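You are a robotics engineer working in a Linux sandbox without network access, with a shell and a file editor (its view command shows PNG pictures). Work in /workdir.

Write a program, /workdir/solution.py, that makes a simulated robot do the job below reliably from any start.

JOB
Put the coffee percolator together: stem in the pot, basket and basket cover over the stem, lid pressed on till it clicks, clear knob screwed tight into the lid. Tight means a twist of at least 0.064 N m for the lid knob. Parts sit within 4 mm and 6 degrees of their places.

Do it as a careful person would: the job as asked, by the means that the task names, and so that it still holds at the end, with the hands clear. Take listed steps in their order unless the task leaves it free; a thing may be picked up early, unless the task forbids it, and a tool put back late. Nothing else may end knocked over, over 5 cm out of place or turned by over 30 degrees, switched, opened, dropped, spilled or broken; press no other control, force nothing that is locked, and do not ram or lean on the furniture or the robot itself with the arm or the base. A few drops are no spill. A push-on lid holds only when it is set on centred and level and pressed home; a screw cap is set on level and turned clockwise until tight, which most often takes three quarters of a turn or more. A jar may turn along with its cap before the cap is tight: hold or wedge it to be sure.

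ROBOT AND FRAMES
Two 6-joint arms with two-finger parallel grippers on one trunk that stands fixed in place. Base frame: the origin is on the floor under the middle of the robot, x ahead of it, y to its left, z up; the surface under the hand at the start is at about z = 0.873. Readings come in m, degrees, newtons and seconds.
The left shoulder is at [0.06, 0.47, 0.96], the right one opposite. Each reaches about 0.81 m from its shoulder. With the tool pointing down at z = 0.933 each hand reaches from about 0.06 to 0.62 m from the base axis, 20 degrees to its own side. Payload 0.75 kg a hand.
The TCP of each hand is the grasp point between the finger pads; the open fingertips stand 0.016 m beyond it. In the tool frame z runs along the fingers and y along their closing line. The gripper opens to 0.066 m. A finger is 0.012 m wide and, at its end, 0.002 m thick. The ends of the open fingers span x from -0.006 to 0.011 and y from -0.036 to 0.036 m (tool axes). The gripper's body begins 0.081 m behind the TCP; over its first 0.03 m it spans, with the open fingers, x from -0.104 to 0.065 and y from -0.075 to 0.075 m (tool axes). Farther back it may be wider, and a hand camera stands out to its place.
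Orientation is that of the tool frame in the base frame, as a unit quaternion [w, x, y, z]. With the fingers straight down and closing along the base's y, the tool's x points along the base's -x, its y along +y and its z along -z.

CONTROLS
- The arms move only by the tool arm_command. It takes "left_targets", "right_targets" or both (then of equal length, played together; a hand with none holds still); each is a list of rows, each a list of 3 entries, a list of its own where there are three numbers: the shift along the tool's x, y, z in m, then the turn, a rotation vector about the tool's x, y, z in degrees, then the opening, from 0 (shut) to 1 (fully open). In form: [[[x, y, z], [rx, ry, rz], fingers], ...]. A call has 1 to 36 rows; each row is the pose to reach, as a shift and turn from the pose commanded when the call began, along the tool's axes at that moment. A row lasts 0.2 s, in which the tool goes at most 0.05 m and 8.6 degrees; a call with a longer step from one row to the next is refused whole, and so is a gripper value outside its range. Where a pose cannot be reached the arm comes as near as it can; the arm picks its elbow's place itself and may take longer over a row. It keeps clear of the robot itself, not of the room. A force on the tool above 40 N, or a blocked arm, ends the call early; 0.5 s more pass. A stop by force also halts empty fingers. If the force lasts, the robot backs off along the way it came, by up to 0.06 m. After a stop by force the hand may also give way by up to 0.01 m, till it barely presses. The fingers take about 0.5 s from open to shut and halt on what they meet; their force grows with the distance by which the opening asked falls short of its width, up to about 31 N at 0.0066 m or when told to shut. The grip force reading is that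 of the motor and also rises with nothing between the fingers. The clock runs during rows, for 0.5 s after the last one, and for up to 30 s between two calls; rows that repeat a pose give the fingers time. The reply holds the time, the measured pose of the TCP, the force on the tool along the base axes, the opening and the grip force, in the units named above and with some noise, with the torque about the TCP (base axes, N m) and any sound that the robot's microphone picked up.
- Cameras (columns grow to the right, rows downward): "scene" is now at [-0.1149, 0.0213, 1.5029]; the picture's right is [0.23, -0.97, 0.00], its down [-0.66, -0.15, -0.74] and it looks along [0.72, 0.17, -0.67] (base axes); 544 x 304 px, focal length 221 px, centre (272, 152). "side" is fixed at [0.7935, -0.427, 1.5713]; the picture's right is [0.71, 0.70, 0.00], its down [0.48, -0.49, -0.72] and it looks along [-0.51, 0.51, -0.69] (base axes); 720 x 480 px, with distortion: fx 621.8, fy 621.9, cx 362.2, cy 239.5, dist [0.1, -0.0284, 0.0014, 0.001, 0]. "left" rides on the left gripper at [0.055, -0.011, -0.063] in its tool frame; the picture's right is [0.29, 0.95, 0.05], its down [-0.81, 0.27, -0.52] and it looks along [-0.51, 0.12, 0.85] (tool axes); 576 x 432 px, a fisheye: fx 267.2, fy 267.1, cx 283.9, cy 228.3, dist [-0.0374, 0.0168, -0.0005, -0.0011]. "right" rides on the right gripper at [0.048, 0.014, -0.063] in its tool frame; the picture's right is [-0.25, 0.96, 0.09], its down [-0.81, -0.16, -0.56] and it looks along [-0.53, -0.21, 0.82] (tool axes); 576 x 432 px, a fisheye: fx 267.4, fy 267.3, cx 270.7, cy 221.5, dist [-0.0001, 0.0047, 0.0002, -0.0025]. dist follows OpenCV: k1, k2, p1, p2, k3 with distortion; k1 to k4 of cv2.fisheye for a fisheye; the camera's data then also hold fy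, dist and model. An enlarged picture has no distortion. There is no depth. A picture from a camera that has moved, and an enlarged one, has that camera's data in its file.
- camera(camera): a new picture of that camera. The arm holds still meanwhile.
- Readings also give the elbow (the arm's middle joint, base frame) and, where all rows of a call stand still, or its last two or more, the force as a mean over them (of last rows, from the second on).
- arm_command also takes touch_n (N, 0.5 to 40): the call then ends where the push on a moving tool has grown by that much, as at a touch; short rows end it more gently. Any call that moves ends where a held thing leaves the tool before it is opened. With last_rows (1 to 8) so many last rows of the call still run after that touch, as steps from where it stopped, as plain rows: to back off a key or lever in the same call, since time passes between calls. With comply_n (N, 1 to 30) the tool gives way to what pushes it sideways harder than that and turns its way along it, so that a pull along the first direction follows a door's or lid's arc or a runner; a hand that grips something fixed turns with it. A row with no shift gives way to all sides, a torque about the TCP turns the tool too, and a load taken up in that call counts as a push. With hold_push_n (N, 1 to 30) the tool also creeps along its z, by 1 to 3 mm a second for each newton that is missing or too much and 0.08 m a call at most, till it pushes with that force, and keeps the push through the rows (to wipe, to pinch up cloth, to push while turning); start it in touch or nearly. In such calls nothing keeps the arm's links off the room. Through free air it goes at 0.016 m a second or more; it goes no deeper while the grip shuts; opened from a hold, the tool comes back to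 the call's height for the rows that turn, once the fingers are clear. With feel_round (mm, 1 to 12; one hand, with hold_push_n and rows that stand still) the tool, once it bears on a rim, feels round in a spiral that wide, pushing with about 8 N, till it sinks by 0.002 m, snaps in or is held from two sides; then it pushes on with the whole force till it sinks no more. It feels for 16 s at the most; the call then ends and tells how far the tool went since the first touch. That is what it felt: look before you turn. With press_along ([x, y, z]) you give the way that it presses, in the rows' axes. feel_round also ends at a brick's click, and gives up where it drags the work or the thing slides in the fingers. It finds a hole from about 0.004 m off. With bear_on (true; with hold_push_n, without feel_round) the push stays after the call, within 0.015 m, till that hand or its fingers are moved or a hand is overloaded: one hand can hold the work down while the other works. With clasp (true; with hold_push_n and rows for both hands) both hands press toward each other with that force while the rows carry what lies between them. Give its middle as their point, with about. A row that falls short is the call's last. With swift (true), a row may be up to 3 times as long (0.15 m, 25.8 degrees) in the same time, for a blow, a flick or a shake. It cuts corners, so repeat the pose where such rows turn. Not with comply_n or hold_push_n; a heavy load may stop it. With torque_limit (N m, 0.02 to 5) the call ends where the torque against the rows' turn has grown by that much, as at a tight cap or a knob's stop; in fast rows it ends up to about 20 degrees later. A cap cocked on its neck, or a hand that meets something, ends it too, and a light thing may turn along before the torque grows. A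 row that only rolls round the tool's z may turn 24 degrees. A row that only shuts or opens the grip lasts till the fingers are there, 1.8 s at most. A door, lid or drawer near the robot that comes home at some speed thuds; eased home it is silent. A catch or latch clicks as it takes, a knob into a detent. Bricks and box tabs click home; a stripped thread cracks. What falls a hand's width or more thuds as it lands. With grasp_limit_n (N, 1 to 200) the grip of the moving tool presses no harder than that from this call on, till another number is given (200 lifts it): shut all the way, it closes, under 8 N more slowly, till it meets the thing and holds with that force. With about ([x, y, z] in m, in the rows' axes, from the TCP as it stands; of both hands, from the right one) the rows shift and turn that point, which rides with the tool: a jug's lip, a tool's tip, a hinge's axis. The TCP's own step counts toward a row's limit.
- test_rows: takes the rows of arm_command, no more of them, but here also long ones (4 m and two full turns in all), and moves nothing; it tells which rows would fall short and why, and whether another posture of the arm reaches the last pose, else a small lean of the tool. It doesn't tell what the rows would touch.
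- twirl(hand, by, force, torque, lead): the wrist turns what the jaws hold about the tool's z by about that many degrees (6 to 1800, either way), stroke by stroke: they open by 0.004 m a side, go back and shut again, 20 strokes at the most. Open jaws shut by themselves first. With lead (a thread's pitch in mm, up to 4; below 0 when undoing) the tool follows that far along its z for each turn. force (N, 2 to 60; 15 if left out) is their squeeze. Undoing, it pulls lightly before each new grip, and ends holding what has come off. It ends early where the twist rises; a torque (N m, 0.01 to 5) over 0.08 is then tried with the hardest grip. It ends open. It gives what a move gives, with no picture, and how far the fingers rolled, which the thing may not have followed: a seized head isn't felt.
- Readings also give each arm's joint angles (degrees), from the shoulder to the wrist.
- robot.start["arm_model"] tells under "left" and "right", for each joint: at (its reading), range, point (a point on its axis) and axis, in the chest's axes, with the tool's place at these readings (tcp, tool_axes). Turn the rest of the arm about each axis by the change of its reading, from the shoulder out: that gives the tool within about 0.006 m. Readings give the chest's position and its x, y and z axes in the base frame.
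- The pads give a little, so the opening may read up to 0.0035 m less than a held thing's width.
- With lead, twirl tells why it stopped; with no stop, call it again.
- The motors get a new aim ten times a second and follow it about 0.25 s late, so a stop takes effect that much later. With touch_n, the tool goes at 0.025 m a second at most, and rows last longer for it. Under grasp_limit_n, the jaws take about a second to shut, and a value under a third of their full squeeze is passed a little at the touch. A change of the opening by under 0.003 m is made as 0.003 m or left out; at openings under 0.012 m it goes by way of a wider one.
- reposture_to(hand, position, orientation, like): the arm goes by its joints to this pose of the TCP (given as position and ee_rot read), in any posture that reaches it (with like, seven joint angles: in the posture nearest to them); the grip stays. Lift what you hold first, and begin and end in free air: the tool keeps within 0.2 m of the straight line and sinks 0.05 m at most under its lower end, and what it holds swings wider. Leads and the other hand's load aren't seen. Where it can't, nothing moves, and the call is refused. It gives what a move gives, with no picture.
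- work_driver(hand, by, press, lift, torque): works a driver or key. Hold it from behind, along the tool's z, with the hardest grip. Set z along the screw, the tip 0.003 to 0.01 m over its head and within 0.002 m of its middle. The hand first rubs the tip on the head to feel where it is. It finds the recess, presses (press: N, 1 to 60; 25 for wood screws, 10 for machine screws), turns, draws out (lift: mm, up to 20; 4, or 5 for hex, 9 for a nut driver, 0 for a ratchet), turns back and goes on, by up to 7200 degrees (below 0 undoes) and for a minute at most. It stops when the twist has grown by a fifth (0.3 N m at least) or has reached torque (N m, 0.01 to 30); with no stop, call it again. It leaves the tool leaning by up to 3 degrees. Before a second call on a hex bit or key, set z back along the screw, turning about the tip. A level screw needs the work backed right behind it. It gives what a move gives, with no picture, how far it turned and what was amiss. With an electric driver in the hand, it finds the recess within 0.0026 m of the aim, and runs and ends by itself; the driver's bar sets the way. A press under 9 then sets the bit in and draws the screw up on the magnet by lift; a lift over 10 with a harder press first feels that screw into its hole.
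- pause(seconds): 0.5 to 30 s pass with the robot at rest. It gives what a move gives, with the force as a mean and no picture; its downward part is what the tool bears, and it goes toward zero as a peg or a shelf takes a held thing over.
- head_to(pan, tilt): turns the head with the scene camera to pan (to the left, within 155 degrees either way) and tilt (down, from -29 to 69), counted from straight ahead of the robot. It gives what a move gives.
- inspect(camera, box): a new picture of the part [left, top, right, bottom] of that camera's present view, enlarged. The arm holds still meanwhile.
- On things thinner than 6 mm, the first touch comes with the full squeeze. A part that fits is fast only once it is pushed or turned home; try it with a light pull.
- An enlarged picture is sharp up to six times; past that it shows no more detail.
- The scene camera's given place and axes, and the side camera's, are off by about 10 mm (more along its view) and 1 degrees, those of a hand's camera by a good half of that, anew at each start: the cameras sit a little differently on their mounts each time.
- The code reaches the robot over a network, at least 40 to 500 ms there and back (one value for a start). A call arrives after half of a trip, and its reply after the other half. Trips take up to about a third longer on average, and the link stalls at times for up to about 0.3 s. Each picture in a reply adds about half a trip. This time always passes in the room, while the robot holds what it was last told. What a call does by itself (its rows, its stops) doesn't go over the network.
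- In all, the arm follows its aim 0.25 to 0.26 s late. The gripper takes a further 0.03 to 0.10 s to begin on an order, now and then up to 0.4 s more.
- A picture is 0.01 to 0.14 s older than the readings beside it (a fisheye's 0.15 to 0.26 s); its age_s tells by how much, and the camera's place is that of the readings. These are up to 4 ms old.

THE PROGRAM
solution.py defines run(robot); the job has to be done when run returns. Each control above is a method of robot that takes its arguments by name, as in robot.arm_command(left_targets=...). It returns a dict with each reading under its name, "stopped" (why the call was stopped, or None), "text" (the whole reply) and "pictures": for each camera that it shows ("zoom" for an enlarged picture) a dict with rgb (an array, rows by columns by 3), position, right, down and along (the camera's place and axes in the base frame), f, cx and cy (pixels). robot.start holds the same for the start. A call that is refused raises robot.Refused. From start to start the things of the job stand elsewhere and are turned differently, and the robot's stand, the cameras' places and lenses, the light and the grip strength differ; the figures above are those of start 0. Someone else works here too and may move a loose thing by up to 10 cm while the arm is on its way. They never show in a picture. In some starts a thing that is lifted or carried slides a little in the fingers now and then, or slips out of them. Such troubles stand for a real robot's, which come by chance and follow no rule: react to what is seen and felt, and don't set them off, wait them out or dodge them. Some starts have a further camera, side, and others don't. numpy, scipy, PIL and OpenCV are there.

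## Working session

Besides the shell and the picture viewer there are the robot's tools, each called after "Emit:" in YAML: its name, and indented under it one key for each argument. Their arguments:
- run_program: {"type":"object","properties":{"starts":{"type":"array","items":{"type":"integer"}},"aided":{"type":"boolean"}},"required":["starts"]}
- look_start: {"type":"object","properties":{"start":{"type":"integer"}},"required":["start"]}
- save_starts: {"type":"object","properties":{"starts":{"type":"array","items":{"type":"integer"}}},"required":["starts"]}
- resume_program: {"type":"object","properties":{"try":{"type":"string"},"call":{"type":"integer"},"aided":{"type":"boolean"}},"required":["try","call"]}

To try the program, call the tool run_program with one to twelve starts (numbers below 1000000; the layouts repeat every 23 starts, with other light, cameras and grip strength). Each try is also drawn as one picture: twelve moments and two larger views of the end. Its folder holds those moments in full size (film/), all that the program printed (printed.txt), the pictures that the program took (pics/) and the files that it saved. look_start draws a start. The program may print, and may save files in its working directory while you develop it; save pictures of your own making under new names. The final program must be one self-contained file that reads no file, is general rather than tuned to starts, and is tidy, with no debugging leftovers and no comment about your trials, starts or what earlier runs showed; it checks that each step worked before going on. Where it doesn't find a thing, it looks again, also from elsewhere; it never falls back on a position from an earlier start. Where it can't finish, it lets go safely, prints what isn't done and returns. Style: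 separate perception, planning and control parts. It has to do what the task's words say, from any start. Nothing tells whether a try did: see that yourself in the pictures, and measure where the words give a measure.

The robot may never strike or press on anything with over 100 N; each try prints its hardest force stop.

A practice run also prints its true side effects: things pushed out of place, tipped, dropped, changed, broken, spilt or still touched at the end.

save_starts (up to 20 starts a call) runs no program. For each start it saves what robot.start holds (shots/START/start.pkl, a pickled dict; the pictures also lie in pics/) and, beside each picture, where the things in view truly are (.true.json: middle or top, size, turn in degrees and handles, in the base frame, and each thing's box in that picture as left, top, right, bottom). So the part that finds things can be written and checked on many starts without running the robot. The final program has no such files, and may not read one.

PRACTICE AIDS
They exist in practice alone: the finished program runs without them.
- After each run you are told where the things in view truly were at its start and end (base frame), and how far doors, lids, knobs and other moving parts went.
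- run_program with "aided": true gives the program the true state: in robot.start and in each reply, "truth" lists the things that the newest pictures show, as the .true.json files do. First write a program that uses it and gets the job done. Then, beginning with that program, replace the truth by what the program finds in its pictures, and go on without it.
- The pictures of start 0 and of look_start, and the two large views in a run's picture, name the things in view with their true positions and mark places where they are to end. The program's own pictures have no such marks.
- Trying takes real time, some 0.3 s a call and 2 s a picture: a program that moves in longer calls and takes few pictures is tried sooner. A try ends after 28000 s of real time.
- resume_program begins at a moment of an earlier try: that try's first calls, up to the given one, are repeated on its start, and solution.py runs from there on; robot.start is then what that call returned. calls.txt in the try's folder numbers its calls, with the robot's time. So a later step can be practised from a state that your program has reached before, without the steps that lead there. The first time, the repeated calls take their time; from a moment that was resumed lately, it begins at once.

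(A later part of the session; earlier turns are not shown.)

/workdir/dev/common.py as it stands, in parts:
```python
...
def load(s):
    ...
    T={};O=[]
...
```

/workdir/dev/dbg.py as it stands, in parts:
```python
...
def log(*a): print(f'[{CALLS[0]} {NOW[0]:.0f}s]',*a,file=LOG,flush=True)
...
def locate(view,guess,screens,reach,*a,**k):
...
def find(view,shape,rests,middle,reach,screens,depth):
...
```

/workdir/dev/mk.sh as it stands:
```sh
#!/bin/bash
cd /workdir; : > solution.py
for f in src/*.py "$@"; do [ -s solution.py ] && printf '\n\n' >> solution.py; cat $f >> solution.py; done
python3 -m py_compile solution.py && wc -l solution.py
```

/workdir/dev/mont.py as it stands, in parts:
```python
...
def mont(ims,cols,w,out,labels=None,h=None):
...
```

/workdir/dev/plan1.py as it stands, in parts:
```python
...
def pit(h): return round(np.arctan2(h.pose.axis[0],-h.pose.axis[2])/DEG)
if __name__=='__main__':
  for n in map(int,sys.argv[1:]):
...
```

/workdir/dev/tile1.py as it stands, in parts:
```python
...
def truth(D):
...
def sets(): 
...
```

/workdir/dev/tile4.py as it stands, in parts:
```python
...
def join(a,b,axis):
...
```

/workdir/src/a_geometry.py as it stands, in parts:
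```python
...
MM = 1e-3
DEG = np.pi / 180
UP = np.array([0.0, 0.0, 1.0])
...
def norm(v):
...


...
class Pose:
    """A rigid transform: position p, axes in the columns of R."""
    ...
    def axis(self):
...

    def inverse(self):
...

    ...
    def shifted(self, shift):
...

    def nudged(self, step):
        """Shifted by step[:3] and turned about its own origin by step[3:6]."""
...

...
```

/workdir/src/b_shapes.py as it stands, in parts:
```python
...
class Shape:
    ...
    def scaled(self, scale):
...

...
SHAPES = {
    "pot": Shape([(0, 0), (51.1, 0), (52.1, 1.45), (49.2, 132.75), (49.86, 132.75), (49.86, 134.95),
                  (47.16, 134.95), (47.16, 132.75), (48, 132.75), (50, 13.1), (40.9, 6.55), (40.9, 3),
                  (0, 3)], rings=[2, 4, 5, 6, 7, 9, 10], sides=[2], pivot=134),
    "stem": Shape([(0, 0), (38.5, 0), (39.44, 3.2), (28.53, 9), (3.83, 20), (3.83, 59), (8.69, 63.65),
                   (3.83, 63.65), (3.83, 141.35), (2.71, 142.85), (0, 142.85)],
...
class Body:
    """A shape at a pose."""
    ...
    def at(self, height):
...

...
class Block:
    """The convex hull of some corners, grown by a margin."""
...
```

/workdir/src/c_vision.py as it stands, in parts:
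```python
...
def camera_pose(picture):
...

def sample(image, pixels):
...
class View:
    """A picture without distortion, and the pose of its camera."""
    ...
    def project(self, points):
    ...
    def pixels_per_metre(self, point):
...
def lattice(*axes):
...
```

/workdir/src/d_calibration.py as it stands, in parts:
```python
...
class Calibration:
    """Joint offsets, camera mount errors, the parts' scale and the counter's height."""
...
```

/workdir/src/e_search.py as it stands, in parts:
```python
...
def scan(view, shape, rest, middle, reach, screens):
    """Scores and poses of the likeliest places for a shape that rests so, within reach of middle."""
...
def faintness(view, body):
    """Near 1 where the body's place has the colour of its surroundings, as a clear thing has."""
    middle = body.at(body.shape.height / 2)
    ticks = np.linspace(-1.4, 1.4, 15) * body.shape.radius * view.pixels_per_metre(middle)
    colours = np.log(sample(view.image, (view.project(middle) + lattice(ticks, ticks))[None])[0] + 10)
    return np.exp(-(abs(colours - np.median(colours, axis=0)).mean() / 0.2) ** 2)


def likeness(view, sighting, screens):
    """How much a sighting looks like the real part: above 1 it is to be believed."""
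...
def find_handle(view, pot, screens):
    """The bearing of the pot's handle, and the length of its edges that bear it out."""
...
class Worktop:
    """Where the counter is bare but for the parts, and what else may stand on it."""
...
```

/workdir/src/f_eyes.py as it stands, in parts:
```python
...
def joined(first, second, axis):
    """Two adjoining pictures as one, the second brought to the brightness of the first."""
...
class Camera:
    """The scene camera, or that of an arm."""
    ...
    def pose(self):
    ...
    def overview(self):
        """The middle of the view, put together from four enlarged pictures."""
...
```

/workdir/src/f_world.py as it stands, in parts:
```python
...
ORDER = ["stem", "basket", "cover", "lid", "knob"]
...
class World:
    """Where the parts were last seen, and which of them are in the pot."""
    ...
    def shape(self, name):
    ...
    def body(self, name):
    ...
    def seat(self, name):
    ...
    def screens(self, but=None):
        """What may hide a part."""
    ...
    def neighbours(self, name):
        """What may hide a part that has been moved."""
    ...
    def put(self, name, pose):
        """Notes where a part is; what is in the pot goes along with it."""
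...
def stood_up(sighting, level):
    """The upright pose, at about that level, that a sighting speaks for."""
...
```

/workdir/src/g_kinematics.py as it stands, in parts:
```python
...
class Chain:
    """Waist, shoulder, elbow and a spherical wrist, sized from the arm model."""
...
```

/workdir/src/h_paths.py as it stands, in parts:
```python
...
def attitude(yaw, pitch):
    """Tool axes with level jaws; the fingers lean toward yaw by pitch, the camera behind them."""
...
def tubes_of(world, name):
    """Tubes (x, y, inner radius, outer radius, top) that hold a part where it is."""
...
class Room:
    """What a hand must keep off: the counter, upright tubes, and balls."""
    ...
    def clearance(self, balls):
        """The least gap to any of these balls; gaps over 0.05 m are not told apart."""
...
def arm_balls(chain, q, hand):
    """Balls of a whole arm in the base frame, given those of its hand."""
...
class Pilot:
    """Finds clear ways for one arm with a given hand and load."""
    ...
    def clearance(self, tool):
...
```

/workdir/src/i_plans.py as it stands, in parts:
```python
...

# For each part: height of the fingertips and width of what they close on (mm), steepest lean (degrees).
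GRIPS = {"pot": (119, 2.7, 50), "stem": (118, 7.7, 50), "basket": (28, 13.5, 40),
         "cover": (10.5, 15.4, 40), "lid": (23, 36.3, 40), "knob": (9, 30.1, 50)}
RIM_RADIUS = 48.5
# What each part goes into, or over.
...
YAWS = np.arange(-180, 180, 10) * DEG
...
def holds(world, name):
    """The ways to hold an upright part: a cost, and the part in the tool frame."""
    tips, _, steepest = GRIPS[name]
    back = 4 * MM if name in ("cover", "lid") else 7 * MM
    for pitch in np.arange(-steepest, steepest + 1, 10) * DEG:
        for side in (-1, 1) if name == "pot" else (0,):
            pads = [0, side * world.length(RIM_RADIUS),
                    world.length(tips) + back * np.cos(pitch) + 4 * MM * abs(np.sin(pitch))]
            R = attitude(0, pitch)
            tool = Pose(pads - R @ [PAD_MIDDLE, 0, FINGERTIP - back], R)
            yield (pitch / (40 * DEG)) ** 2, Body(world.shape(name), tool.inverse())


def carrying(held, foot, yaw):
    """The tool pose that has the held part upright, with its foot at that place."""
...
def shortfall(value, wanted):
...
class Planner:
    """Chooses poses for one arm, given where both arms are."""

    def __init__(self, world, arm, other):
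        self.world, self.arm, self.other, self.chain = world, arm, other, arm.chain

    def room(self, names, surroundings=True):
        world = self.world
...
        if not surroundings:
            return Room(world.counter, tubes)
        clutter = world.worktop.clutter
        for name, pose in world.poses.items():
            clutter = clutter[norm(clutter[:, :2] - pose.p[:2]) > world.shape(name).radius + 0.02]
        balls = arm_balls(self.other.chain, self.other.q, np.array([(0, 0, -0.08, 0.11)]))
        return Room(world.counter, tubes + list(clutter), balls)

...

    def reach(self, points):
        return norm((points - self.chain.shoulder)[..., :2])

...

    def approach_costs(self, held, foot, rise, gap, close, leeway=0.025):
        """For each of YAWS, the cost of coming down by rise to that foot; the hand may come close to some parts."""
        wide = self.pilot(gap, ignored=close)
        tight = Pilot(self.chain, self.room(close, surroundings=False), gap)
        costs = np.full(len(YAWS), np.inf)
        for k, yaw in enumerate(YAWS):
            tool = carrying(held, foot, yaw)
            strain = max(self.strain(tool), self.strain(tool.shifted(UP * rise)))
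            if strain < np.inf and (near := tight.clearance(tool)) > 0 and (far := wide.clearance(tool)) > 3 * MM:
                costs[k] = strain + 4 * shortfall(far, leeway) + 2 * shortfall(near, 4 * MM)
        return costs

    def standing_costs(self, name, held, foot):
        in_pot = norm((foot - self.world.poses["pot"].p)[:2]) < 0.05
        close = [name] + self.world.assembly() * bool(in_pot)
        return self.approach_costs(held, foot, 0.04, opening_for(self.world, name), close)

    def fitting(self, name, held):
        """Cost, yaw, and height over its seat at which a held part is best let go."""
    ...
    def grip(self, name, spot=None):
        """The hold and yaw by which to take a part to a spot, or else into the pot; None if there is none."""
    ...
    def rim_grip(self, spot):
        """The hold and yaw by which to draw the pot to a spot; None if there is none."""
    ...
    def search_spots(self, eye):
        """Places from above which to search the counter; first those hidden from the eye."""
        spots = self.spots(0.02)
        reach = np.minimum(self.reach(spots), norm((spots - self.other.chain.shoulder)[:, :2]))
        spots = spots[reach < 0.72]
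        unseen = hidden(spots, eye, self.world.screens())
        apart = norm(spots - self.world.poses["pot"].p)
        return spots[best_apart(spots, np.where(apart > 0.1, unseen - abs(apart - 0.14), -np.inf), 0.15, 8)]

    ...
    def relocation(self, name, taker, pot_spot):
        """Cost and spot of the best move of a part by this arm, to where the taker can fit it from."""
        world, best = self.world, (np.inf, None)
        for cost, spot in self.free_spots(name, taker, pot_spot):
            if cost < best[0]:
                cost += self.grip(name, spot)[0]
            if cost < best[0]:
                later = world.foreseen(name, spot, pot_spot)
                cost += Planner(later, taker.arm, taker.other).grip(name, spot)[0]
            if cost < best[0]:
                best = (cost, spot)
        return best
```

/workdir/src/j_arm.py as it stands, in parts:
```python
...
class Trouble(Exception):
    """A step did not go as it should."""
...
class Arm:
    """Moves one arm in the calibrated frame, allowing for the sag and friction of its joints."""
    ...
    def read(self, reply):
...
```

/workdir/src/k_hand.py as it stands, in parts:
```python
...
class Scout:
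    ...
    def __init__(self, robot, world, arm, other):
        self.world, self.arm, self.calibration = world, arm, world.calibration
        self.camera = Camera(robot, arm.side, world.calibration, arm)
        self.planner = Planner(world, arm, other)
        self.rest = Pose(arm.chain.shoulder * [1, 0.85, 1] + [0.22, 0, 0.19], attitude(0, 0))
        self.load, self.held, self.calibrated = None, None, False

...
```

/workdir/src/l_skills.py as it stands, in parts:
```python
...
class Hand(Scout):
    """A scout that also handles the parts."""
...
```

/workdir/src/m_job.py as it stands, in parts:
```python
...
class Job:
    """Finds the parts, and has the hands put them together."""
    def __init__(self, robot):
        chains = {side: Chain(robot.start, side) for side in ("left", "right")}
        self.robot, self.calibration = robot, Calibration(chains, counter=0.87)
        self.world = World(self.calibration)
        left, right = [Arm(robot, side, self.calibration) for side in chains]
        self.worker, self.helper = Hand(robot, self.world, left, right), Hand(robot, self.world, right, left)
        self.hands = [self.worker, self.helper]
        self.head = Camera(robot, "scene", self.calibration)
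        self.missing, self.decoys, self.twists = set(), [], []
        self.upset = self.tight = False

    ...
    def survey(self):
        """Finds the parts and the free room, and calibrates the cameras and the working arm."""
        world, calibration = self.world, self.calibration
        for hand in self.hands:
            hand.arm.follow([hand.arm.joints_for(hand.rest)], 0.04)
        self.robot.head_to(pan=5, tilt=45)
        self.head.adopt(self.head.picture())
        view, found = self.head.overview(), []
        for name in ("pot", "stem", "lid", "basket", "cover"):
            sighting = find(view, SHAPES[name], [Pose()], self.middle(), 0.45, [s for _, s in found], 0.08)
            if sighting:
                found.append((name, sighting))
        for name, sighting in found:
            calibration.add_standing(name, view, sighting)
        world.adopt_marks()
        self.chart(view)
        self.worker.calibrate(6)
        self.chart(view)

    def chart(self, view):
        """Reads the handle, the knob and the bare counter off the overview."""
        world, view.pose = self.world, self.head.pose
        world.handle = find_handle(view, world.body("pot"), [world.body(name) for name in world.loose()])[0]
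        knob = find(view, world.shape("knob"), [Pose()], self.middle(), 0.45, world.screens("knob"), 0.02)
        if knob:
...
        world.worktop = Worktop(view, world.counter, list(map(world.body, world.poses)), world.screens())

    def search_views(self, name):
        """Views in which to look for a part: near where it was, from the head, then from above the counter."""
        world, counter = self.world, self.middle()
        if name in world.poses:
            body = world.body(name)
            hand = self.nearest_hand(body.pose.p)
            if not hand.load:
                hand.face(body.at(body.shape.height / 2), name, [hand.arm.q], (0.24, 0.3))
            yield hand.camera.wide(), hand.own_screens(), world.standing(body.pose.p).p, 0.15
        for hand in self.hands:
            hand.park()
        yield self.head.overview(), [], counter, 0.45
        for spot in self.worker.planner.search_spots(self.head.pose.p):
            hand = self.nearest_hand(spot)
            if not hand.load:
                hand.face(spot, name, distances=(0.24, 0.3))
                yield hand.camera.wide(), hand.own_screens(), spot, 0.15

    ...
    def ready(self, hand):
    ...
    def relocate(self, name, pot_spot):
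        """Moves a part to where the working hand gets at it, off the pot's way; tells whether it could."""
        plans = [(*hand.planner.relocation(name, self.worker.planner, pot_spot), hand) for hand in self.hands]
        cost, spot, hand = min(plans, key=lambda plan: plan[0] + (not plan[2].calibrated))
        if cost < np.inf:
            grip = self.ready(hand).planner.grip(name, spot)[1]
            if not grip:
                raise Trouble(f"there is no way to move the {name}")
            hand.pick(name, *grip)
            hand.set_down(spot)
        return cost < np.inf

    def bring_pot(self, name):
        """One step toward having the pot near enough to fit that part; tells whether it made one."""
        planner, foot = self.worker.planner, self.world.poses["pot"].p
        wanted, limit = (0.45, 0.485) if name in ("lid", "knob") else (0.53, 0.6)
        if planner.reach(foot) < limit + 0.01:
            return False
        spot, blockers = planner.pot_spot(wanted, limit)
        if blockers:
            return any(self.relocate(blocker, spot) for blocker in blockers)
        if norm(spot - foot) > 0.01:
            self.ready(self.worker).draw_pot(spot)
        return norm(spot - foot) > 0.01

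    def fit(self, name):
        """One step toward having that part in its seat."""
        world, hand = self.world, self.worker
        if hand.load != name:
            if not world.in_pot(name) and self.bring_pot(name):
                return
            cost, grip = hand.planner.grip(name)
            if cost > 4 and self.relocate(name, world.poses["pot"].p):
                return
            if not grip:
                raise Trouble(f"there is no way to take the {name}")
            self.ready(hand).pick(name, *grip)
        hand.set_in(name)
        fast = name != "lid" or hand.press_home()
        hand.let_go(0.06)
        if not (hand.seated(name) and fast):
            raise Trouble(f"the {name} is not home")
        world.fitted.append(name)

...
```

View /workdir/view/m.png

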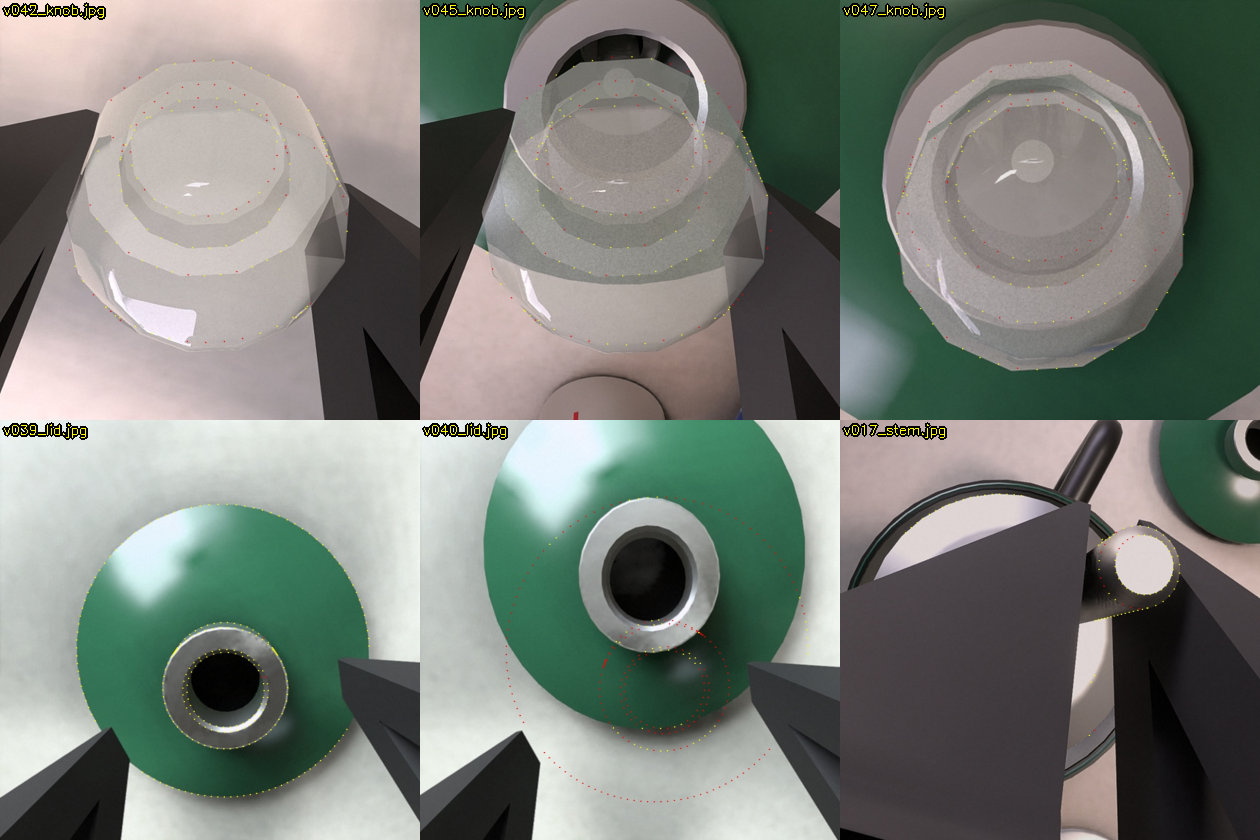

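```bash
cd /workdir && python3 - <<'E'
s=open('src/i_plans.py').read()
s=s.replace('''# For each part: height of the fingertips and width of what they close on (mm), steepest lean (degrees).
GRIPS = {"pot": (119, 2.7, 50), "stem": (118, 7.7, 50), "basket": (28, 13.5, 40),
         "cover": (10.5, 15.4, 40), "lid": (23, 36.3, 40), "knob": (9, 30.1, 50)}''','''# For each part: height of the fingertips and width of what they close on (mm), range of the pitch (degrees).
GRIPS = {"pot": (119, 2.7, -60, 50), "stem": (118, 7.7, -55, -20), "basket": (28, 13.5, -40, 30),
         "cover": (10.5, 15.4, -45, 30), "lid": (23, 36.3, -40, 30), "knob": (9, 30.1, -50, 40)}''')
s=s.replace("tips, _, steepest = GRIPS[name]","tips, _, least, most = GRIPS[name]").replace("np.arange(-steepest, steepest + 1, 10)","np.arange(least, most + 1, 5)")
s=s.replace('''    """Chooses poses for one arm, given where both arms are."""

    def __init__(self, world, arm, other):
        self.world, self.arm, self.other, self.chain = world, arm, other, arm.chain
''','''    """Chooses poses for one arm, while the other one is at rest."""

    def __init__(self, world, arm):
        self.world, self.arm, self.chain = world, arm, arm.chain
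        self.rest = Pose(self.chain.shoulder * [1, 0.85, 1] + [0.22, 0, 0.19], attitude(0, 0))
''')
s=s.replace('''        balls = arm_balls(self.other.chain, self.other.q, np.array([(0, 0, -0.08, 0.11)]))
        return Room(world.counter, tubes + list(clutter), balls)''','''        other_hand = np.r_[self.rest.p * [1, -1, 1] + UP * 0.08, 0.11]
        return Room(world.counter, tubes + list(clutter), other_hand)''')
s=s.replace("norm((spots - self.other.chain.shoulder)[:, :2]))","self.reach(spots * [1, -1, 1]))").replace("Planner(later, taker.arm, taker.other)","Planner(later, taker.arm)")
open('src/i_plans.py','w').write(s)
s=open('src/k_hand.py').read()
s=s.replace("world, arm, other):","world, arm):").replace("Planner(world, arm, other)","Planner(world, arm)")
s=s.replace("        self.rest = Pose(arm.chain.shoulder * [1, 0.85, 1] + [0.22, 0, 0.19], attitude(0, 0))\n","        self.rest = self.planner.rest\n")
open('src/k_hand.py','w').write(s)
s=open('src/m_job.py').read()
old=s[s.index("        left, right = [Arm("):s.index("        self.head = Camera(")]
s=s.replace(old,'''        self.hands = [Hand(robot, self.world, Arm(robot, side, self.calibration)) for side in chains]
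        self.worker, self.helper = self.hands
''')
open('src/m_job.py','w').write(s)
E
cat > dev/plan2.py <<'E'
from lib import *
class A:
    def __init__(s,ch,y): s.chain=ch; s.q=ch.inverse(Pose([0.28,y,1.15],attitude(0,0))); s.gap=0.04
def restore(f):
    D=pickle.load(open(f,'rb')); ch={h:Chain(D['start'],h) for h in('left','right')}; cal=Calibration(ch,0.87); cal.state=D['state']; W=World(cal)
    W.poses={k:Pose(*v) for k,v in D['poses'].items()}; W.fitted=list(D['fitted']); W.handle=D['handle']; W.worktop=Worktop.__new__(Worktop); W.worktop.__dict__=D['top']
    return W,Planner(W,A(ch['left'],.4)),Planner(W,A(ch['right'],-.4))
def pit(h): return round(np.arctan2(h.pose.axis[0],-h.pose.axis[2])/DEG)
class Fake:
    "stands in for a Hand: does every move at once"
    def __init__(s,p,tag,o): s.planner,s.tag,s.o,s.W=p,tag,o,p.world; s.load=None; s.calibrated=tag=='L'; s.arm=p.arm
    def park(s): pass
    def calibrate(s,n): s.calibrated=True
    def pick(s,k,h,y): s.load=k; s.h=h; s.c=s.planner.grip(k)[0]; del s.W.poses[k]
    def set_down(s,sp): s.o.append(f'[{s.tag} {s.load} p{pit(s.h)} >{sp[0]:.2f},{sp[1]:.2f}]'); s.W.put(s.load,Pose(sp)); s.load=None
    def draw_pot(s,sp):
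        g=s.planner.rim_grip(sp)
        if not g: raise Trouble('no rim grip')
        s.o.append(f"[pot {s.planner.reach(s.W.poses['pot'].p):.2f}>{s.planner.reach(sp):.2f} p{pit(g[0])}]"); s.W.put('pot',Pose(sp))
    def set_in(s,k): s.o.append(f'{k[:3]} c{s.c:.1f} p{pit(s.h)}'+(f' d{s.planner.fitting(k,s.h)[2]/MM:.0f}' if k=='basket' else ''))
    def press_home(s): return True
    def let_go(s,r): s.W.put(s.load,s.W.seat(s.load)); s.load=None
    def seated(s,k): return True
def simulate(W,L,R):
    o=[]; J=Job.__new__(Job); J.world=W; J.hands=J.worker,J.helper=[Fake(L,'L',o),Fake(R,'R',o)]; J.moved=[]
    for i in range(16):
        k=next((k for k in ORDER if k not in W.fitted),None)
        if k is None or k not in W.poses: break
        try: J.fit(k)
        except Trouble as e: o.append(f'FAIL {e}'); break
    else: o.append('LOOP')
    return ' '.join(o)
if __name__=='__main__':
    for pat in sys.argv[1:]:
        for f in sorted(glob.glob(f'/workdir/runs/{pat}*/state_survey.pkl')):
            t=time.time(); print(f.split('/')[-2][4:],simulate(*restore(f)),round(time.time()-t))
E
dev/mk.sh dev/dbg.py dev/t_full.py; cd dev; python3 plan2.py 024 026
```

```text
2132 solution.py
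start2 [L cover p-30 >0.33,-0.12] [pot 0.64>0.53 p-35] ste c0.9 p35 [R basket p-10 >0.36,0.00] bas c0.5 p-15 d0 cov c1.1 p-30 [pot 0.53>0.48 p-5] lid c0.3 p10 kno c0.1 p-10 11
start20 [L cover p25 >0.63,0.16] [pot 0.67>0.59 p-40] ste c1.6 p45 bas c2.0 p-30 d14 cov c1.3 p-30 [pot 0.59>0.47 p-25] [R lid p-15 >0.42,-0.03] lid c0.7 p-25 [R knob p-15 >0.44,-0.02] kno c0.4 p-25 21
start3 [L lid p-30 >0.37,-0.10] [pot 0.70>0.55 p-45] ste c1.2 p40 [R basket p-30 >0.50,0.00] bas c1.8 p-30 d14 cov c0.8 p-20 [pot 0.55>0.45 p-15] lid c1.1 p-30 kno c0.3 p-20 11
start5 [pot 0.63>0.54 p-35] ste c0.9 p35 bas c0.6 p-20 d0 cov c0.8 p-20 [pot 0.54>0.45 p-10] [R lid p-10 >0.40,-0.04] lid c0.7 p-20 11
start0 [pot 0.62>0.57 p-30] ste c1.5 p40 [R basket p0 >0.35,-0.08] bas c1.6 p-25 d7 cov c1.0 p-25 [pot 0.57>0.45 p-20] lid c0.2 p-5 kno c0.0 p-5 8
start10 ste c2.1 p45 bas c2.7 p-30 d7 cov c1.4 p-30 [pot 0.60>0.45 p-25] [R lid p-5 >0.36,-0.03] lid c0.3 p-15 FAIL there is no way to take the knob 10
start18 ste c1.2 p40 bas c1.4 p-25 d7 cov c1.0 p-25 [pot 0.58>0.45 p-20] lid c2.3 p40 kno c0.0 p0 3
```

```bash
cd /workdir && python3 - <<'E'
s=open('src/i_plans.py').read()
a=s.index('GRIPS = {'); b=s.index('RIM_RADIUS')
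s=s[:a]+'''GRIPS = {"pot": (119, 2.7, -50, 60), "stem": (118, 7.7, 0, 55), "basket": (28, 13.5, -30, 40),
         "cover": (10.5, 15.4, -40, 45), "lid": (23, 36.3, -40, 40), "knob": (9, 30.1, -50, 50)}
'''+s[b:]
open('src/i_plans.py','w').write(s)
E
sed -i 's/np.arctan2(h.pose.axis\[0\],-h.pose.axis\[2\])/np.arctan2(-h.pose.axis[0],-h.pose.axis[2])/' dev/plan2.py dev/t_full.py
cat > dev/map.py <<'E'
from plan2 import *
ims=[]
for pat in sys.argv[1:]:
  for f in sorted(glob.glob(f'/workdir/runs/{pat}*/state_survey.pkl')):
    W,L,R=restore(f); T=W.worktop; im=cv2.resize(np.dstack([(T.distance>0)*200+30]*3).astype(np.uint8),None,fx=2,fy=2); px=lambda p:tuple(((p[:2]-T.CORNER)/T.CELL*2)[::-1].astype(int))
    for c in T.clutter: cv2.circle(im,px(c),1+int((c[4]-W.counter)/0.04),(255,120,0),-1)
    for k in W.poses:
        for t in tubes_of(W,k): cv2.circle(im,px(np.array(t)),int(t[3]/T.CELL*2),(0,0,255),1)
    im=im[::-1,::-1].copy(); cv2.putText(im,f.split('/')[-2],(5,15),0,0.5,(0,255,255)); ims.append(im)
mont(ims,min(3,len(ims)),440,'/workdir/view/m.png')
E
cd dev; python3 map.py 026_start10 024_start5 024_start20
```

```text
(no output)
```

View /workdir/view/m.png

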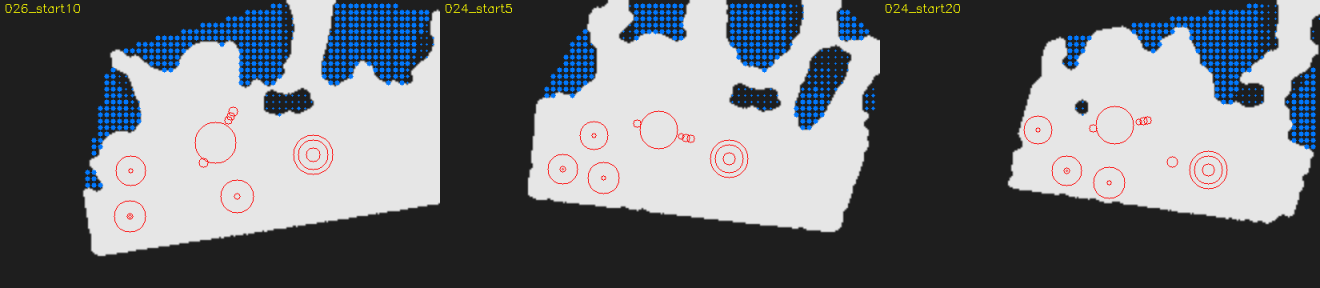

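```bash
cd /workdir && grep -h "find knob" runs/02[456]*/log.txt | cut -c1-120; ls runs/026_start10/*find_knob.jpg; python3 dev/mont.py 1 1000 $(ls runs/026_start10/*find_knob.jpg | tail -1)
```

```text
[8 6s]   v1 find knob scene rests 1 lk 1.16 [400.   42.5 897. ] 1.00
[35 82s]   v16 find knob scene rests 1 lk 1.19 [407.5  53.6 891.3] 1.00
[8 7s]   v1 find knob scene rests 1 lk 1.12 [ 485.6 -141.7  866.9] 1.00
[33 79s]   v14 find knob scene rests 1 lk 1.10 [ 427.7 -124.1  899. ] 1.00
[8 6s]   v1 find knob scene rests 1 lk 1.17 [416.  -36.3 873.2] 1.00
[34 69s]   v17 find knob scene rests 1 lk 1.18 [410.1 -15.8 865.6] 1.00
[8 6s]   v1 find knob scene rests 1 None
[32 85s]   v12 find knob scene rests 1 None
[8 6s]   v1 find knob scene rests 1 lk 1.29 [330.1  27.4 873.4] 1.00
[30 67s]   v13 find knob scene rests 1 lk 1.29 [338.1  36.7 865.7] 1.00
[8 6s]   v1 find knob scene rests 1 lk 1.24 [356.6  -0.7 863.9] 1.00
[29 72s]   v11 find knob scene rests 1 lk 1.25 [335.    5.7 873.3] 1.00
[8 6s]   v1 find knob scene rests 1 lk 1.01 [924.4   8.9 890.2] 1.00
[28 60s]   v12 find knob scene rests 1 lk 1.01 [944.5  -5.5 874.8] 1.00
[8 6s]   v1 find knob scene rests 1 lk 1.29 [332.   27.6 870.8] 1.00
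[30 68s]   v13 find knob scene rests 1 lk 1.29 [336.4  36.3 868. ] 1.00
runs/026_start10/v001_find_knob.jpg
runs/026_start10/v012_find_knob.jpg
```

View /workdir/view/m.png

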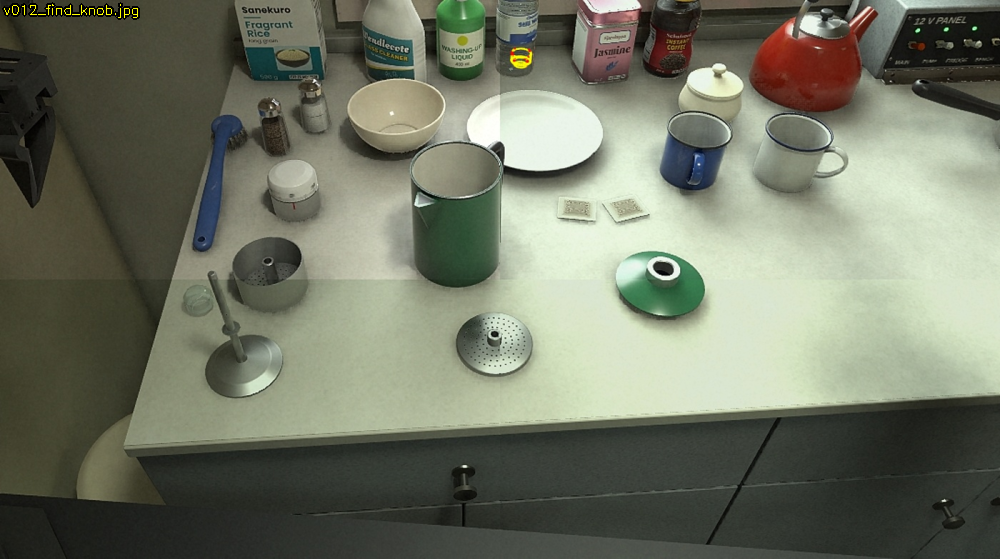

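```bash
cd /workdir && cat >> dev/lib.py <<'E'
def unflat(t):
    if t[0]=='block': b=Block.__new__(Block); b.planes=t[1]; return b
    return Body(SHAPES[t[0]].scaled(t[1]),Pose(t[2],t[3]))
def kept(f):
    D=pickle.load(open(f,'rb')); v=View(dict(rgb=cv2.imdecode(D['png'],-1),f=D['f'],cx=D['c'][0],cy=D['c'][1]),Pose(D['p'],D['R'])); D['screens']=[unflat(s) for s in D['screens']]
    if 'guess' in D: D['guess']=unflat(D['guess'])
    return v,D
E
cat > dev/knob1.py <<'E'
from tile1 import *
CAL=pickle.load(open('/tmp/scenecal.pkl','rb'))
def cases():
    for n,D in sets():
        t=[x['rgb'] for x in D['tiles']]; p=dict(D['tiles'][0],rgb=joined(joined(t[0],t[1],1),joined(t[2],t[3],1),0)); x,sc,z=CAL[n]; T,P=truth(D)
        B=[Body(SHAPES[k].scaled(sc),Pose([*P[k],z])) for k in P if k!='knob']; yield n[-2:],View(p,camera_pose(p)@Pose().nudged(x)),sc,z,B,load(int(n[-2:])%23)[1]['knob']['centre'][:2]
    for d in sorted(glob.glob('/workdir/runs/02[46]*')):
        v,D=kept(sorted(glob.glob(d+'/*find_knob.pkl'))[-1]); n=int(d.split('start')[1]); yield n,v,D['scale'],D['middle'][2],D['screens'],load(n%23)[1]['knob']['centre'][:2]
def devs(view,body):
    middle=body.at(body.shape.height/2); t=np.linspace(-1.4,1.4,15); g=lattice(t,t); c=np.log(sample(view.image,(view.project(middle)+g*body.shape.radius*view.pixels_per_metre(middle))[None])[0]+10); d=abs(c-np.median(c,0)).mean(1); r=norm(g)
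    tint=np.median(c[r<0.8],0)-np.median(c[r>1.25],0)
    return f'm{d.mean():.2f} in{d[r<0.9].mean():.2f} p{np.percentile(d,70):.2f} t{(tint[1]-tint[0])*100:+.0f}'
for n,v,sc,z,B,p in cases():
    sh=SHAPES['knob'].scaled(sc); C=scan(v,sh,Pose(),np.array([.45,.05,z]),0.45,B); R=[]
    for c,pose in C[:8]:
        s=locate(v,Body(sh,pose),B,5*MM,depth=0.02); R.append((likeness(v,s,B)/max(faintness(v,s),1e-9),c,norm(pose.p[:2]-p)<0.04,devs(v,s),pose.p[0]))
    print(n,' || '.join(f"{'T' if t else 'F'} e{e:.2f} c{c:.2f} {d} x{x:.2f}" for e,c,t,d,x in sorted([r for r in R if r[2]])[-1:]+sorted([r for r in R if not r[2]])[-1:]))
E
cd dev; python3 knob1.py
```

```text
49 T e1.49 c0.51 m0.10 in0.13 p0.13 t+6 x0.41 || F e1.25 c0.36 m0.23 in0.32 p0.28 t-4 x0.87
51 F e1.28 c0.39 m0.37 in0.35 p0.54 t-2 x0.27
53 T e1.40 c0.38 m0.07 in0.10 p0.09 t+5 x0.46 || F e1.30 c0.37 m0.44 in0.36 p0.63 t+1 x0.25
61 T e1.45 c0.45 m0.08 in0.10 p0.09 t+3 x0.38 || F e1.33 c0.38 m0.20 in0.18 p0.25 t+7 x0.39
62 T e1.47 c0.45 m0.09 in0.15 p0.09 t+5 x0.58 || F e1.40 c0.34 m0.17 in0.09 p0.19 t+6 x0.36
63 T e1.42 c0.44 m0.09 in0.12 p0.10 t+3 x0.36 || F e1.17 c0.29 m0.13 in0.14 p0.16 t-20 x0.96
65 T e1.46 c0.46 m0.09 in0.10 p0.11 t+6 x0.40 || F e1.32 c0.38 m0.28 in0.30 p0.33 t+1 x0.30
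66 T e1.59 c0.49 m0.11 in0.16 p0.13 t+3 x0.47 || F e1.25 c0.31 m0.21 in0.18 p0.27 t+3 x0.40
67 F e1.27 c0.34 m0.31 in0.16 p0.41 t+2 x0.36
68 T e1.52 c0.48 m0.08 in0.14 p0.10 t+2 x0.34 || F e1.26 c0.39 m0.16 in0.10 p0.20 t+3 x0.40
2 T e1.36 c0.39 m0.07 in0.07 p0.10 t+4 x0.43 || F e1.25 c0.35 m0.29 in0.32 p0.31 t-10 x0.84
20 T e1.26 c0.38 m0.07 in0.10 p0.08 t+5 x0.46 || F e1.28 c0.36 m0.28 in0.19 p0.33 t-4 x0.90
3 T e1.43 c0.43 m0.09 in0.11 p0.11 t+4 x0.41 || F e1.20 c0.31 m0.24 in0.36 p0.34 t-5 x0.88
5 F e1.28 c0.33 m0.23 in0.22 p0.29 t-0 x0.42
0 T e1.48 c0.43 m0.08 in0.12 p0.11 t+3 x0.33 || F e1.21 c0.36 m0.28 in0.20 p0.35 t-1 x0.79
10 T e1.31 c0.41 m0.12 in0.06 p0.12 t+4 x0.40 || F e1.30 c0.39 m0.27 in0.34 p0.29 t-6 x0.78
18 T e1.49 c0.45 m0.08 in0.11 p0.09 t+5 x0.34 || F e1.29 c0.32 m0.24 in0.29 p0.28 t-6 x0.84
```

```bash
cd /workdir && python3 - <<'E'
s=open('src/e_search.py').read()
s=s.replace("    return np.exp(-(abs(colours - np.median(colours, axis=0)).mean() / 0.2) ** 2)","    contrast = np.percentile(abs(colours - np.median(colours, axis=0)).mean(axis=1), 70)\n    return np.exp(-(contrast / 0.21) ** 4)")
open('src/e_search.py','w').write(s)

s=open('src/i_plans.py').read()
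old=s[s.index("    def room(self"):s.index("    def reach(")]
s=s.replace(old,'''    def room(self, names, tallest=np.inf):
        """A room with these parts, the other hand, and the clutter up to some height."""
        world = self.world
        tubes = [tube for name in names if name in world.poses for tube in tubes_of(world, name)]
        clutter = np.minimum(world.worktop.clutter, [np.inf] * 4 + [world.counter + tallest])
        for name, pose in world.poses.items():
            clutter = clutter[norm(clutter[:, :2] - pose.p[:2]) > world.shape(name).radius + 0.025]
        return Room(world.counter, tubes + list(clutter), np.r_[self.rest.p * [1, -1, 1] + UP * 0.08, 0.11])

    def pilot(self, gap, load=None, ignored=(), tallest=np.inf):
        return Pilot(self.chain, self.room(set(self.world.poses) - set(ignored), tallest), gap, load)

''')
old=s[s.index("        wide = self.pilot(gap, ignored=close)"):s.index("    def standing_costs(")]
s=s.replace(old,'''        tight = Pilot(self.chain, self.room(close, tallest=-1), gap)
        wide, wary = self.pilot(gap, ignored=close, tallest=0.03), self.pilot(gap, ignored=close)
        costs = np.full(len(YAWS), np.inf)
        for k, yaw in enumerate(YAWS):
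            tool = carrying(held, foot, yaw)
            strain = max(self.strain(tool), self.strain(tool.shifted(UP * rise)))
            if strain < np.inf and (near := tight.clearance(tool)) > 0:
                far = wary.clearance(tool)
                if far > 3 * MM or wide.clearance(tool) > 3 * MM:
                    costs[k] = strain + 4 * shortfall(max(far, -5 * MM), 0.025) + 2 * shortfall(near, 4 * MM)
        return costs

''').replace("gap, close, leeway=0.025):","gap, close):")
open('src/i_plans.py','w').write(s)

s=open('src/m_job.py').read()
old=s[s.index("        self.chart(view)\n        self.worker.calibrate(6)"):s.index("    def search_views(")]
s=s.replace(old,'''        self.chart(view)
        self.worker.calibrate(6)
        view.pose = self.head.pose
        knob = find(view, world.shape("knob"), [Pose()], self.middle(), 0.42, world.screens(), 0.02)
        if knob:
            world.put("knob", stood_up(knob, world.counter))
        self.chart(view)
        self.missing = {"knob", *ORDER} - (set(world.poses) - {"knob"})

    def chart(self, view):
        """Reads the pot's handle and the bare counter off an overview."""
        world, view.pose = self.world, self.head.pose
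        world.handle = find_handle(view, world.body("pot"), world.neighbours("pot"))[0]
        world.worktop = Worktop(view, world.counter, list(map(world.body, world.poses)), world.screens())

''')
s=s.replace('''        if planner.reach(foot) < limit + 0.01:
            return False
''','''        if planner.reach(foot) < (wanted + 0.02 if name == "stem" and "pot" not in self.moved else limit + 0.01):
            return False
''')
s=s.replace('''            self.ready(self.worker).draw_pot(spot)
''','''            self.ready(self.worker).draw_pot(spot)
            self.moved.append("pot")
''')
s=s.replace('''            hand.set_down(spot)
''','''            hand.set_down(spot)
            self.moved.append(name)
''')
s=s.replace("if cost > 4 and self.relocate(","if cost > 4 + 6 * self.moved.count(name) and self.relocate(")
s=s.replace("self.missing, self.decoys, self.twists = set(), [], []","self.missing, self.moved, self.twists = set(), [], []")
open('src/m_job.py','w').write(s)
E
dev/mk.sh dev/dbg.py dev/t_full.py
```

```text
2137 solution.py
```

Emit:
run_program:
  starts: [10,0,2,3,5,20]

```text
start 10: the program ran to its end; ended at 538 s after 275 calls; force stops 0; side effects: none; picture: runs/027_start10/film.png
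truly, at the start (base frame, m): percolator pot middle [0.52, 0.052, 0.931], turned -31.0 degrees; percolator stem middle [0.325, 0.275, 0.935], turned 2.0 degrees; percolator basket middle [0.44, 0.271, 0.884], turned -62.0 degrees; basket cover middle [0.374, 0.006, 0.871], turned -66.0 degrees; percolator lid middle [0.474, -0.185, 0.878], turned 52.0 degrees; lid knob middle [0.403, 0.348, 0.876], turned 129.0 degrees; dial middle [0.585, 0.278, 0.909], turned to 0.0 degrees (shut 0.0, open 355.0); kitchen timer middle [0.585, 0.278, 0.879], turned -78.0 degrees; tea bag middle [0.606, -0.093, 0.865]; tea bag middle [0.613, -0.158, 0.865]
truly, at the end (base frame, m): percolator pot middle [0.414, 0.172, 0.931], turned -58.0 degrees; percolator stem middle [0.408, 0.183, 0.939], turned -18.0 degrees; percolator basket middle [0.408, 0.183, 0.954], turned -96.0 degrees; basket cover middle [0.408, 0.183, 0.983], turned -113.0 degrees; percolator lid middle [0.407, 0.183, 1.01], turned 72.0 degrees; lid knob middle [0.407, 0.183, 1.035], turned 170.0 degrees; dial middle [0.585, 0.278, 0.909], turned to 0.0 degrees (shut 0.0, open 355.0); kitchen timer middle [0.585, 0.278, 0.879], turned -78.0 degrees; dish brush middle [0.618, 0.396, 0.882], turned 8.0 degrees
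truly, parts that move: dial turns from 0 (shut) to 355 (open) degrees: 0 at the start, 0 to 0 on the way, 0 at the end; utensil drawer slides from 0 (shut) to 360 (open) mm: 0 at the start, 0 to 0 on the way, 0 at the end; linen drawer slides from 0 (shut) to 360 (open) mm: 0 at the start, 0 to 0 on the way, 0 at the end

start 0: the program ran to its end; ended at 564 s after 279 calls; force stops 0; side effects: none; picture: runs/027_start0/film.png
truly, at the start (base frame, m): percolator pot middle [0.541, 0.065, 0.941], turned -45.0 degrees; percolator stem middle [0.358, 0.275, 0.945], turned -163.0 degrees; percolator basket middle [0.449, -0.141, 0.896], turned 26.0 degrees; basket cover middle [0.395, 0.148, 0.883], turned -98.0 degrees; percolator lid middle [0.489, 0.288, 0.89], turned -48.0 degrees; lid knob middle [0.339, 0.007, 0.888], turned 55.0 degrees; tea bag middle [0.582, -0.167, 0.877]; tea strainer middle [0.342, -0.152, 0.735], turned -86.0 degrees; tea bag middle [0.572, -0.231, 0.877]; wooden spoon middle [0.343, 0.15, 0.72], turned -94.0 degrees; dial middle [0.667, 0.213, 0.921], turned to 0.0 degrees (shut 0.0, open 355.0); utensil drawer middle [0.419, 0.024, 0.744], slid to 0.0425 (shut 0.0, open 0.36); kitchen timer middle [0.667, 0.213, 0.891], turned -82.0 degrees
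truly, at the end (base frame, m): percolator pot middle [0.39, 0.162, 0.941], turned -75.0 degrees; percolator stem middle [0.385, 0.176, 0.949], turned -177.0 degrees; percolator basket middle [0.385, 0.176, 0.963], turned 49.0 degrees; basket cover middle [0.385, 0.176, 0.991], turned -129.0 degrees; percolator lid middle [0.386, 0.175, 1.017], turned -97.0 degrees; lid knob middle [0.386, 0.175, 1.041], turned -84.0 degrees; enamel mug middle [0.551, -0.372, 0.912], turned 152.0 degrees; enamel mug middle [0.599, -0.527, 0.912], turned -112.0 degrees; tea bag middle [0.572, -0.231, 0.877]
truly, parts that move: dial turns from 0 (shut) to 355 (open) degrees: 0 at the start, 0 to 0 on the way, 0 at the end; utensil drawer slides from 0 (shut) to 360 (open) mm: 42.5 at the start, 42.5 to 42.5 on the way, 42.5 at the end

start 2: the program ran to its end; ended at 622 s after 323 calls; force stops 0; side effects: none; picture: runs/027_start2/film.png
truly, at the start (base frame, m): percolator pot middle [0.553, 0.04, 0.932], turned -3.0 degrees; percolator stem middle [0.405, -0.035, 0.936], turned 153.0 degrees; percolator basket middle [0.446, -0.172, 0.885], turned -169.0 degrees; basket cover middle [0.54, 0.166, 0.872], turned 134.0 degrees; percolator lid middle [0.389, 0.167, 0.879], turned -94.0 degrees; lid knob middle [0.435, 0.05, 0.876], turned 48.0 degrees; wooden spoon middle [0.366, 0.115, 0.709], turned -96.0 degrees; tea bag middle [0.579, -0.207, 0.865]; tea bag middle [0.567, -0.271, 0.865]; utensil drawer middle [0.437, -0.013, 0.732], slid to 0.0278 (shut 0.0, open 0.36)
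truly, at the end (base frame, m): percolator pot middle [0.501, 0.237, 0.932], turned -39.0 degrees; percolator stem middle [0.491, 0.244, 0.94], turned 148.0 degrees; percolator basket middle [0.491, 0.244, 0.955], turned 152.0 degrees; basket cover middle [0.491, 0.244, 0.983], turned 139.0 degrees; percolator lid middle [0.491, 0.246, 1.01], turned -96.0 degrees; lid knob middle [0.491, 0.246, 1.035], turned -98.0 degrees; enamel mug middle [0.563, -0.356, 0.899], turned 128.0 degrees; tea bag middle [0.567, -0.271, 0.865]; enamel mug middle [0.598, -0.53, 0.899], turned -155.0 degrees
truly, parts that move: utensil drawer slides from 0 (shut) to 360 (open) mm: 27.8 at the start, 27.8 to 27.8 on the way, 27.8 at the end; dial turns from 0 (shut) to 355 (open) degrees: 0 at the start, 0 to 0 on the way, 0 at the end

start 3: the program ran to its end; ended at 572 s after 299 calls; force stops 0; side effects: none; picture: runs/027_start3/film.png
truly, at the start (base frame, m): percolator pot middle [0.577, -0.025, 0.932], turned -55.0 degrees; percolator stem middle [0.398, 0.201, 0.936], turned -91.0 degrees; percolator basket middle [0.434, -0.217, 0.886], turned 180.0 degrees; basket cover middle [0.416, 0.07, 0.873], turned 126.0 degrees; percolator lid middle [0.52, 0.132, 0.88], turned -54.0 degrees; lid knob middle [0.408, -0.025, 0.878], turned 103.0 degrees; tea bag middle [0.602, -0.261, 0.866]; tea bag middle [0.593, -0.325, 0.866]; tea strainer middle [0.352, -0.245, 0.725], turned -86.0 degrees; utensil drawer middle [0.429, -0.069, 0.734], slid to 0.0525 (shut 0.0, open 0.36); wooden spoon middle [0.353, 0.057, 0.71], turned -94.0 degrees; enamel mug middle [0.576, -0.415, 0.903], turned 127.0 degrees
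truly, at the end (base frame, m): percolator pot middle [0.429, 0.19, 0.932], turned -79.0 degrees; percolator stem middle [0.427, 0.203, 0.94], turned -87.0 degrees; percolator basket middle [0.427, 0.203, 0.955], turned -54.0 degrees; basket cover middle [0.427, 0.203, 0.983], turned 119.0 degrees; percolator lid middle [0.427, 0.203, 1.01], turned -103.0 degrees; lid knob middle [0.427, 0.203, 1.035], turned 9.0 degrees; enamel mug middle [0.576, -0.415, 0.903], turned 127.0 degrees; tea bag middle [0.593, -0.325, 0.866]
truly, parts that move: utensil drawer slides from 0 (shut) to 360 (open) mm: 52.5 at the start, 52.5 to 52.5 on the way, 52.5 at the end; dial turns from 0 (shut) to 355 (open) degrees: 0 at the start, 0 to 0 on the way, 0 at the end

start 5: the program ran to its end; ended at 529 s after 262 calls; force stops 0; side effects: none; picture: runs/027_start5/film.png
truly, at the start (base frame, m): percolator pot middle [0.528, 0.037, 0.933], turned -106.0 degrees; percolator stem middle [0.436, 0.288, 0.937], turned -75.0 degrees; percolator basket middle [0.52, 0.209, 0.889], turned -7.0 degrees; basket cover middle [0.413, 0.187, 0.877], turned -100.0 degrees; percolator lid middle [0.46, -0.127, 0.883], turned -49.0 degrees; lid knob middle [0.69, 0.124, 0.881], turned 13.0 degrees; tea strainer middle [0.364, -0.144, 0.731], turned -87.0 degrees; wooden spoon middle [0.369, 0.157, 0.714], turned -95.0 degrees; tea bag middle [0.616, -0.164, 0.871]; tea bag middle [0.606, -0.228, 0.871]; utensil drawer middle [0.444, 0.03, 0.738], slid to 0.0545 (shut 0.0, open 0.36); dial middle [0.692, 0.234, 0.915], turned to 0.0 degrees (shut 0.0, open 355.0)
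truly, at the end (base frame, m): percolator pot middle [0.449, 0.236, 0.933], turned -100.0 degrees; percolator stem middle [0.45, 0.249, 0.94], turned 6.0 degrees; percolator basket middle [0.45, 0.248, 0.954], turned -4.0 degrees; basket cover middle [0.45, 0.248, 0.981], turned -53.0 degrees; percolator lid middle [0.451, 0.248, 1.007], turned 13.0 degrees; lid knob middle [0.69, 0.124, 0.881], turned 13.0 degrees; enamel mug middle [0.573, -0.333, 0.905], turned 177.0 degrees; enamel mug middle [0.604, -0.519, 0.905], turned -95.0 degrees
truly, parts that move: utensil drawer slides from 0 (shut) to 360 (open) mm: 54.5 at the start, 54.5 to 54.5 on the way, 54.5 at the end; dial turns from 0 (shut) to 355 (open) degrees: 0 at the start, 0 to 0 on the way, 0 at the end
Not done: there is no way to take the knob

start 20: the program ran to its end; ended at 642 s after 313 calls; force stops 0; side effects: none; picture: runs/027_start20/film.png
truly, at the start (base frame, m): percolator pot middle [0.556, -0.002, 0.936], turned -83.0 degrees; percolator stem middle [0.441, 0.132, 0.94], turned -109.0 degrees; percolator basket middle [0.543, 0.203, 0.892], turned -17.0 degrees; basket cover middle [0.41, 0.027, 0.88], turned -5.0 degrees; percolator lid middle [0.44, -0.221, 0.886], turned 36.0 degrees; lid knob middle [0.466, -0.134, 0.884], turned 41.0 degrees
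truly, at the end (base frame, m): percolator pot middle [0.446, 0.186, 0.936], turned -109.0 degrees; percolator stem middle [0.451, 0.197, 0.943], turned -138.0 degrees; percolator basket middle [0.451, 0.197, 0.957], turned -69.0 degrees; basket cover middle [0.451, 0.197, 0.984], turned -54.0 degrees; percolator lid middle [0.45, 0.198, 1.01], turned 46.0 degrees; lid knob middle [0.45, 0.198, 1.033], turned -165.0 degrees; enamel mug middle [0.589, -0.459, 0.909], turned 149.0 degrees; tea bag middle [0.625, -0.334, 0.874]
truly, parts that move: dial turns from 0 (shut) to 355 (open) degrees: 0 at the start, 0 to 0 on the way, 0 at the end; utensil drawer slides from 0 (shut) to 360 (open) mm: 0 at the start, 0 to 0 on the way, 0 at the end
```

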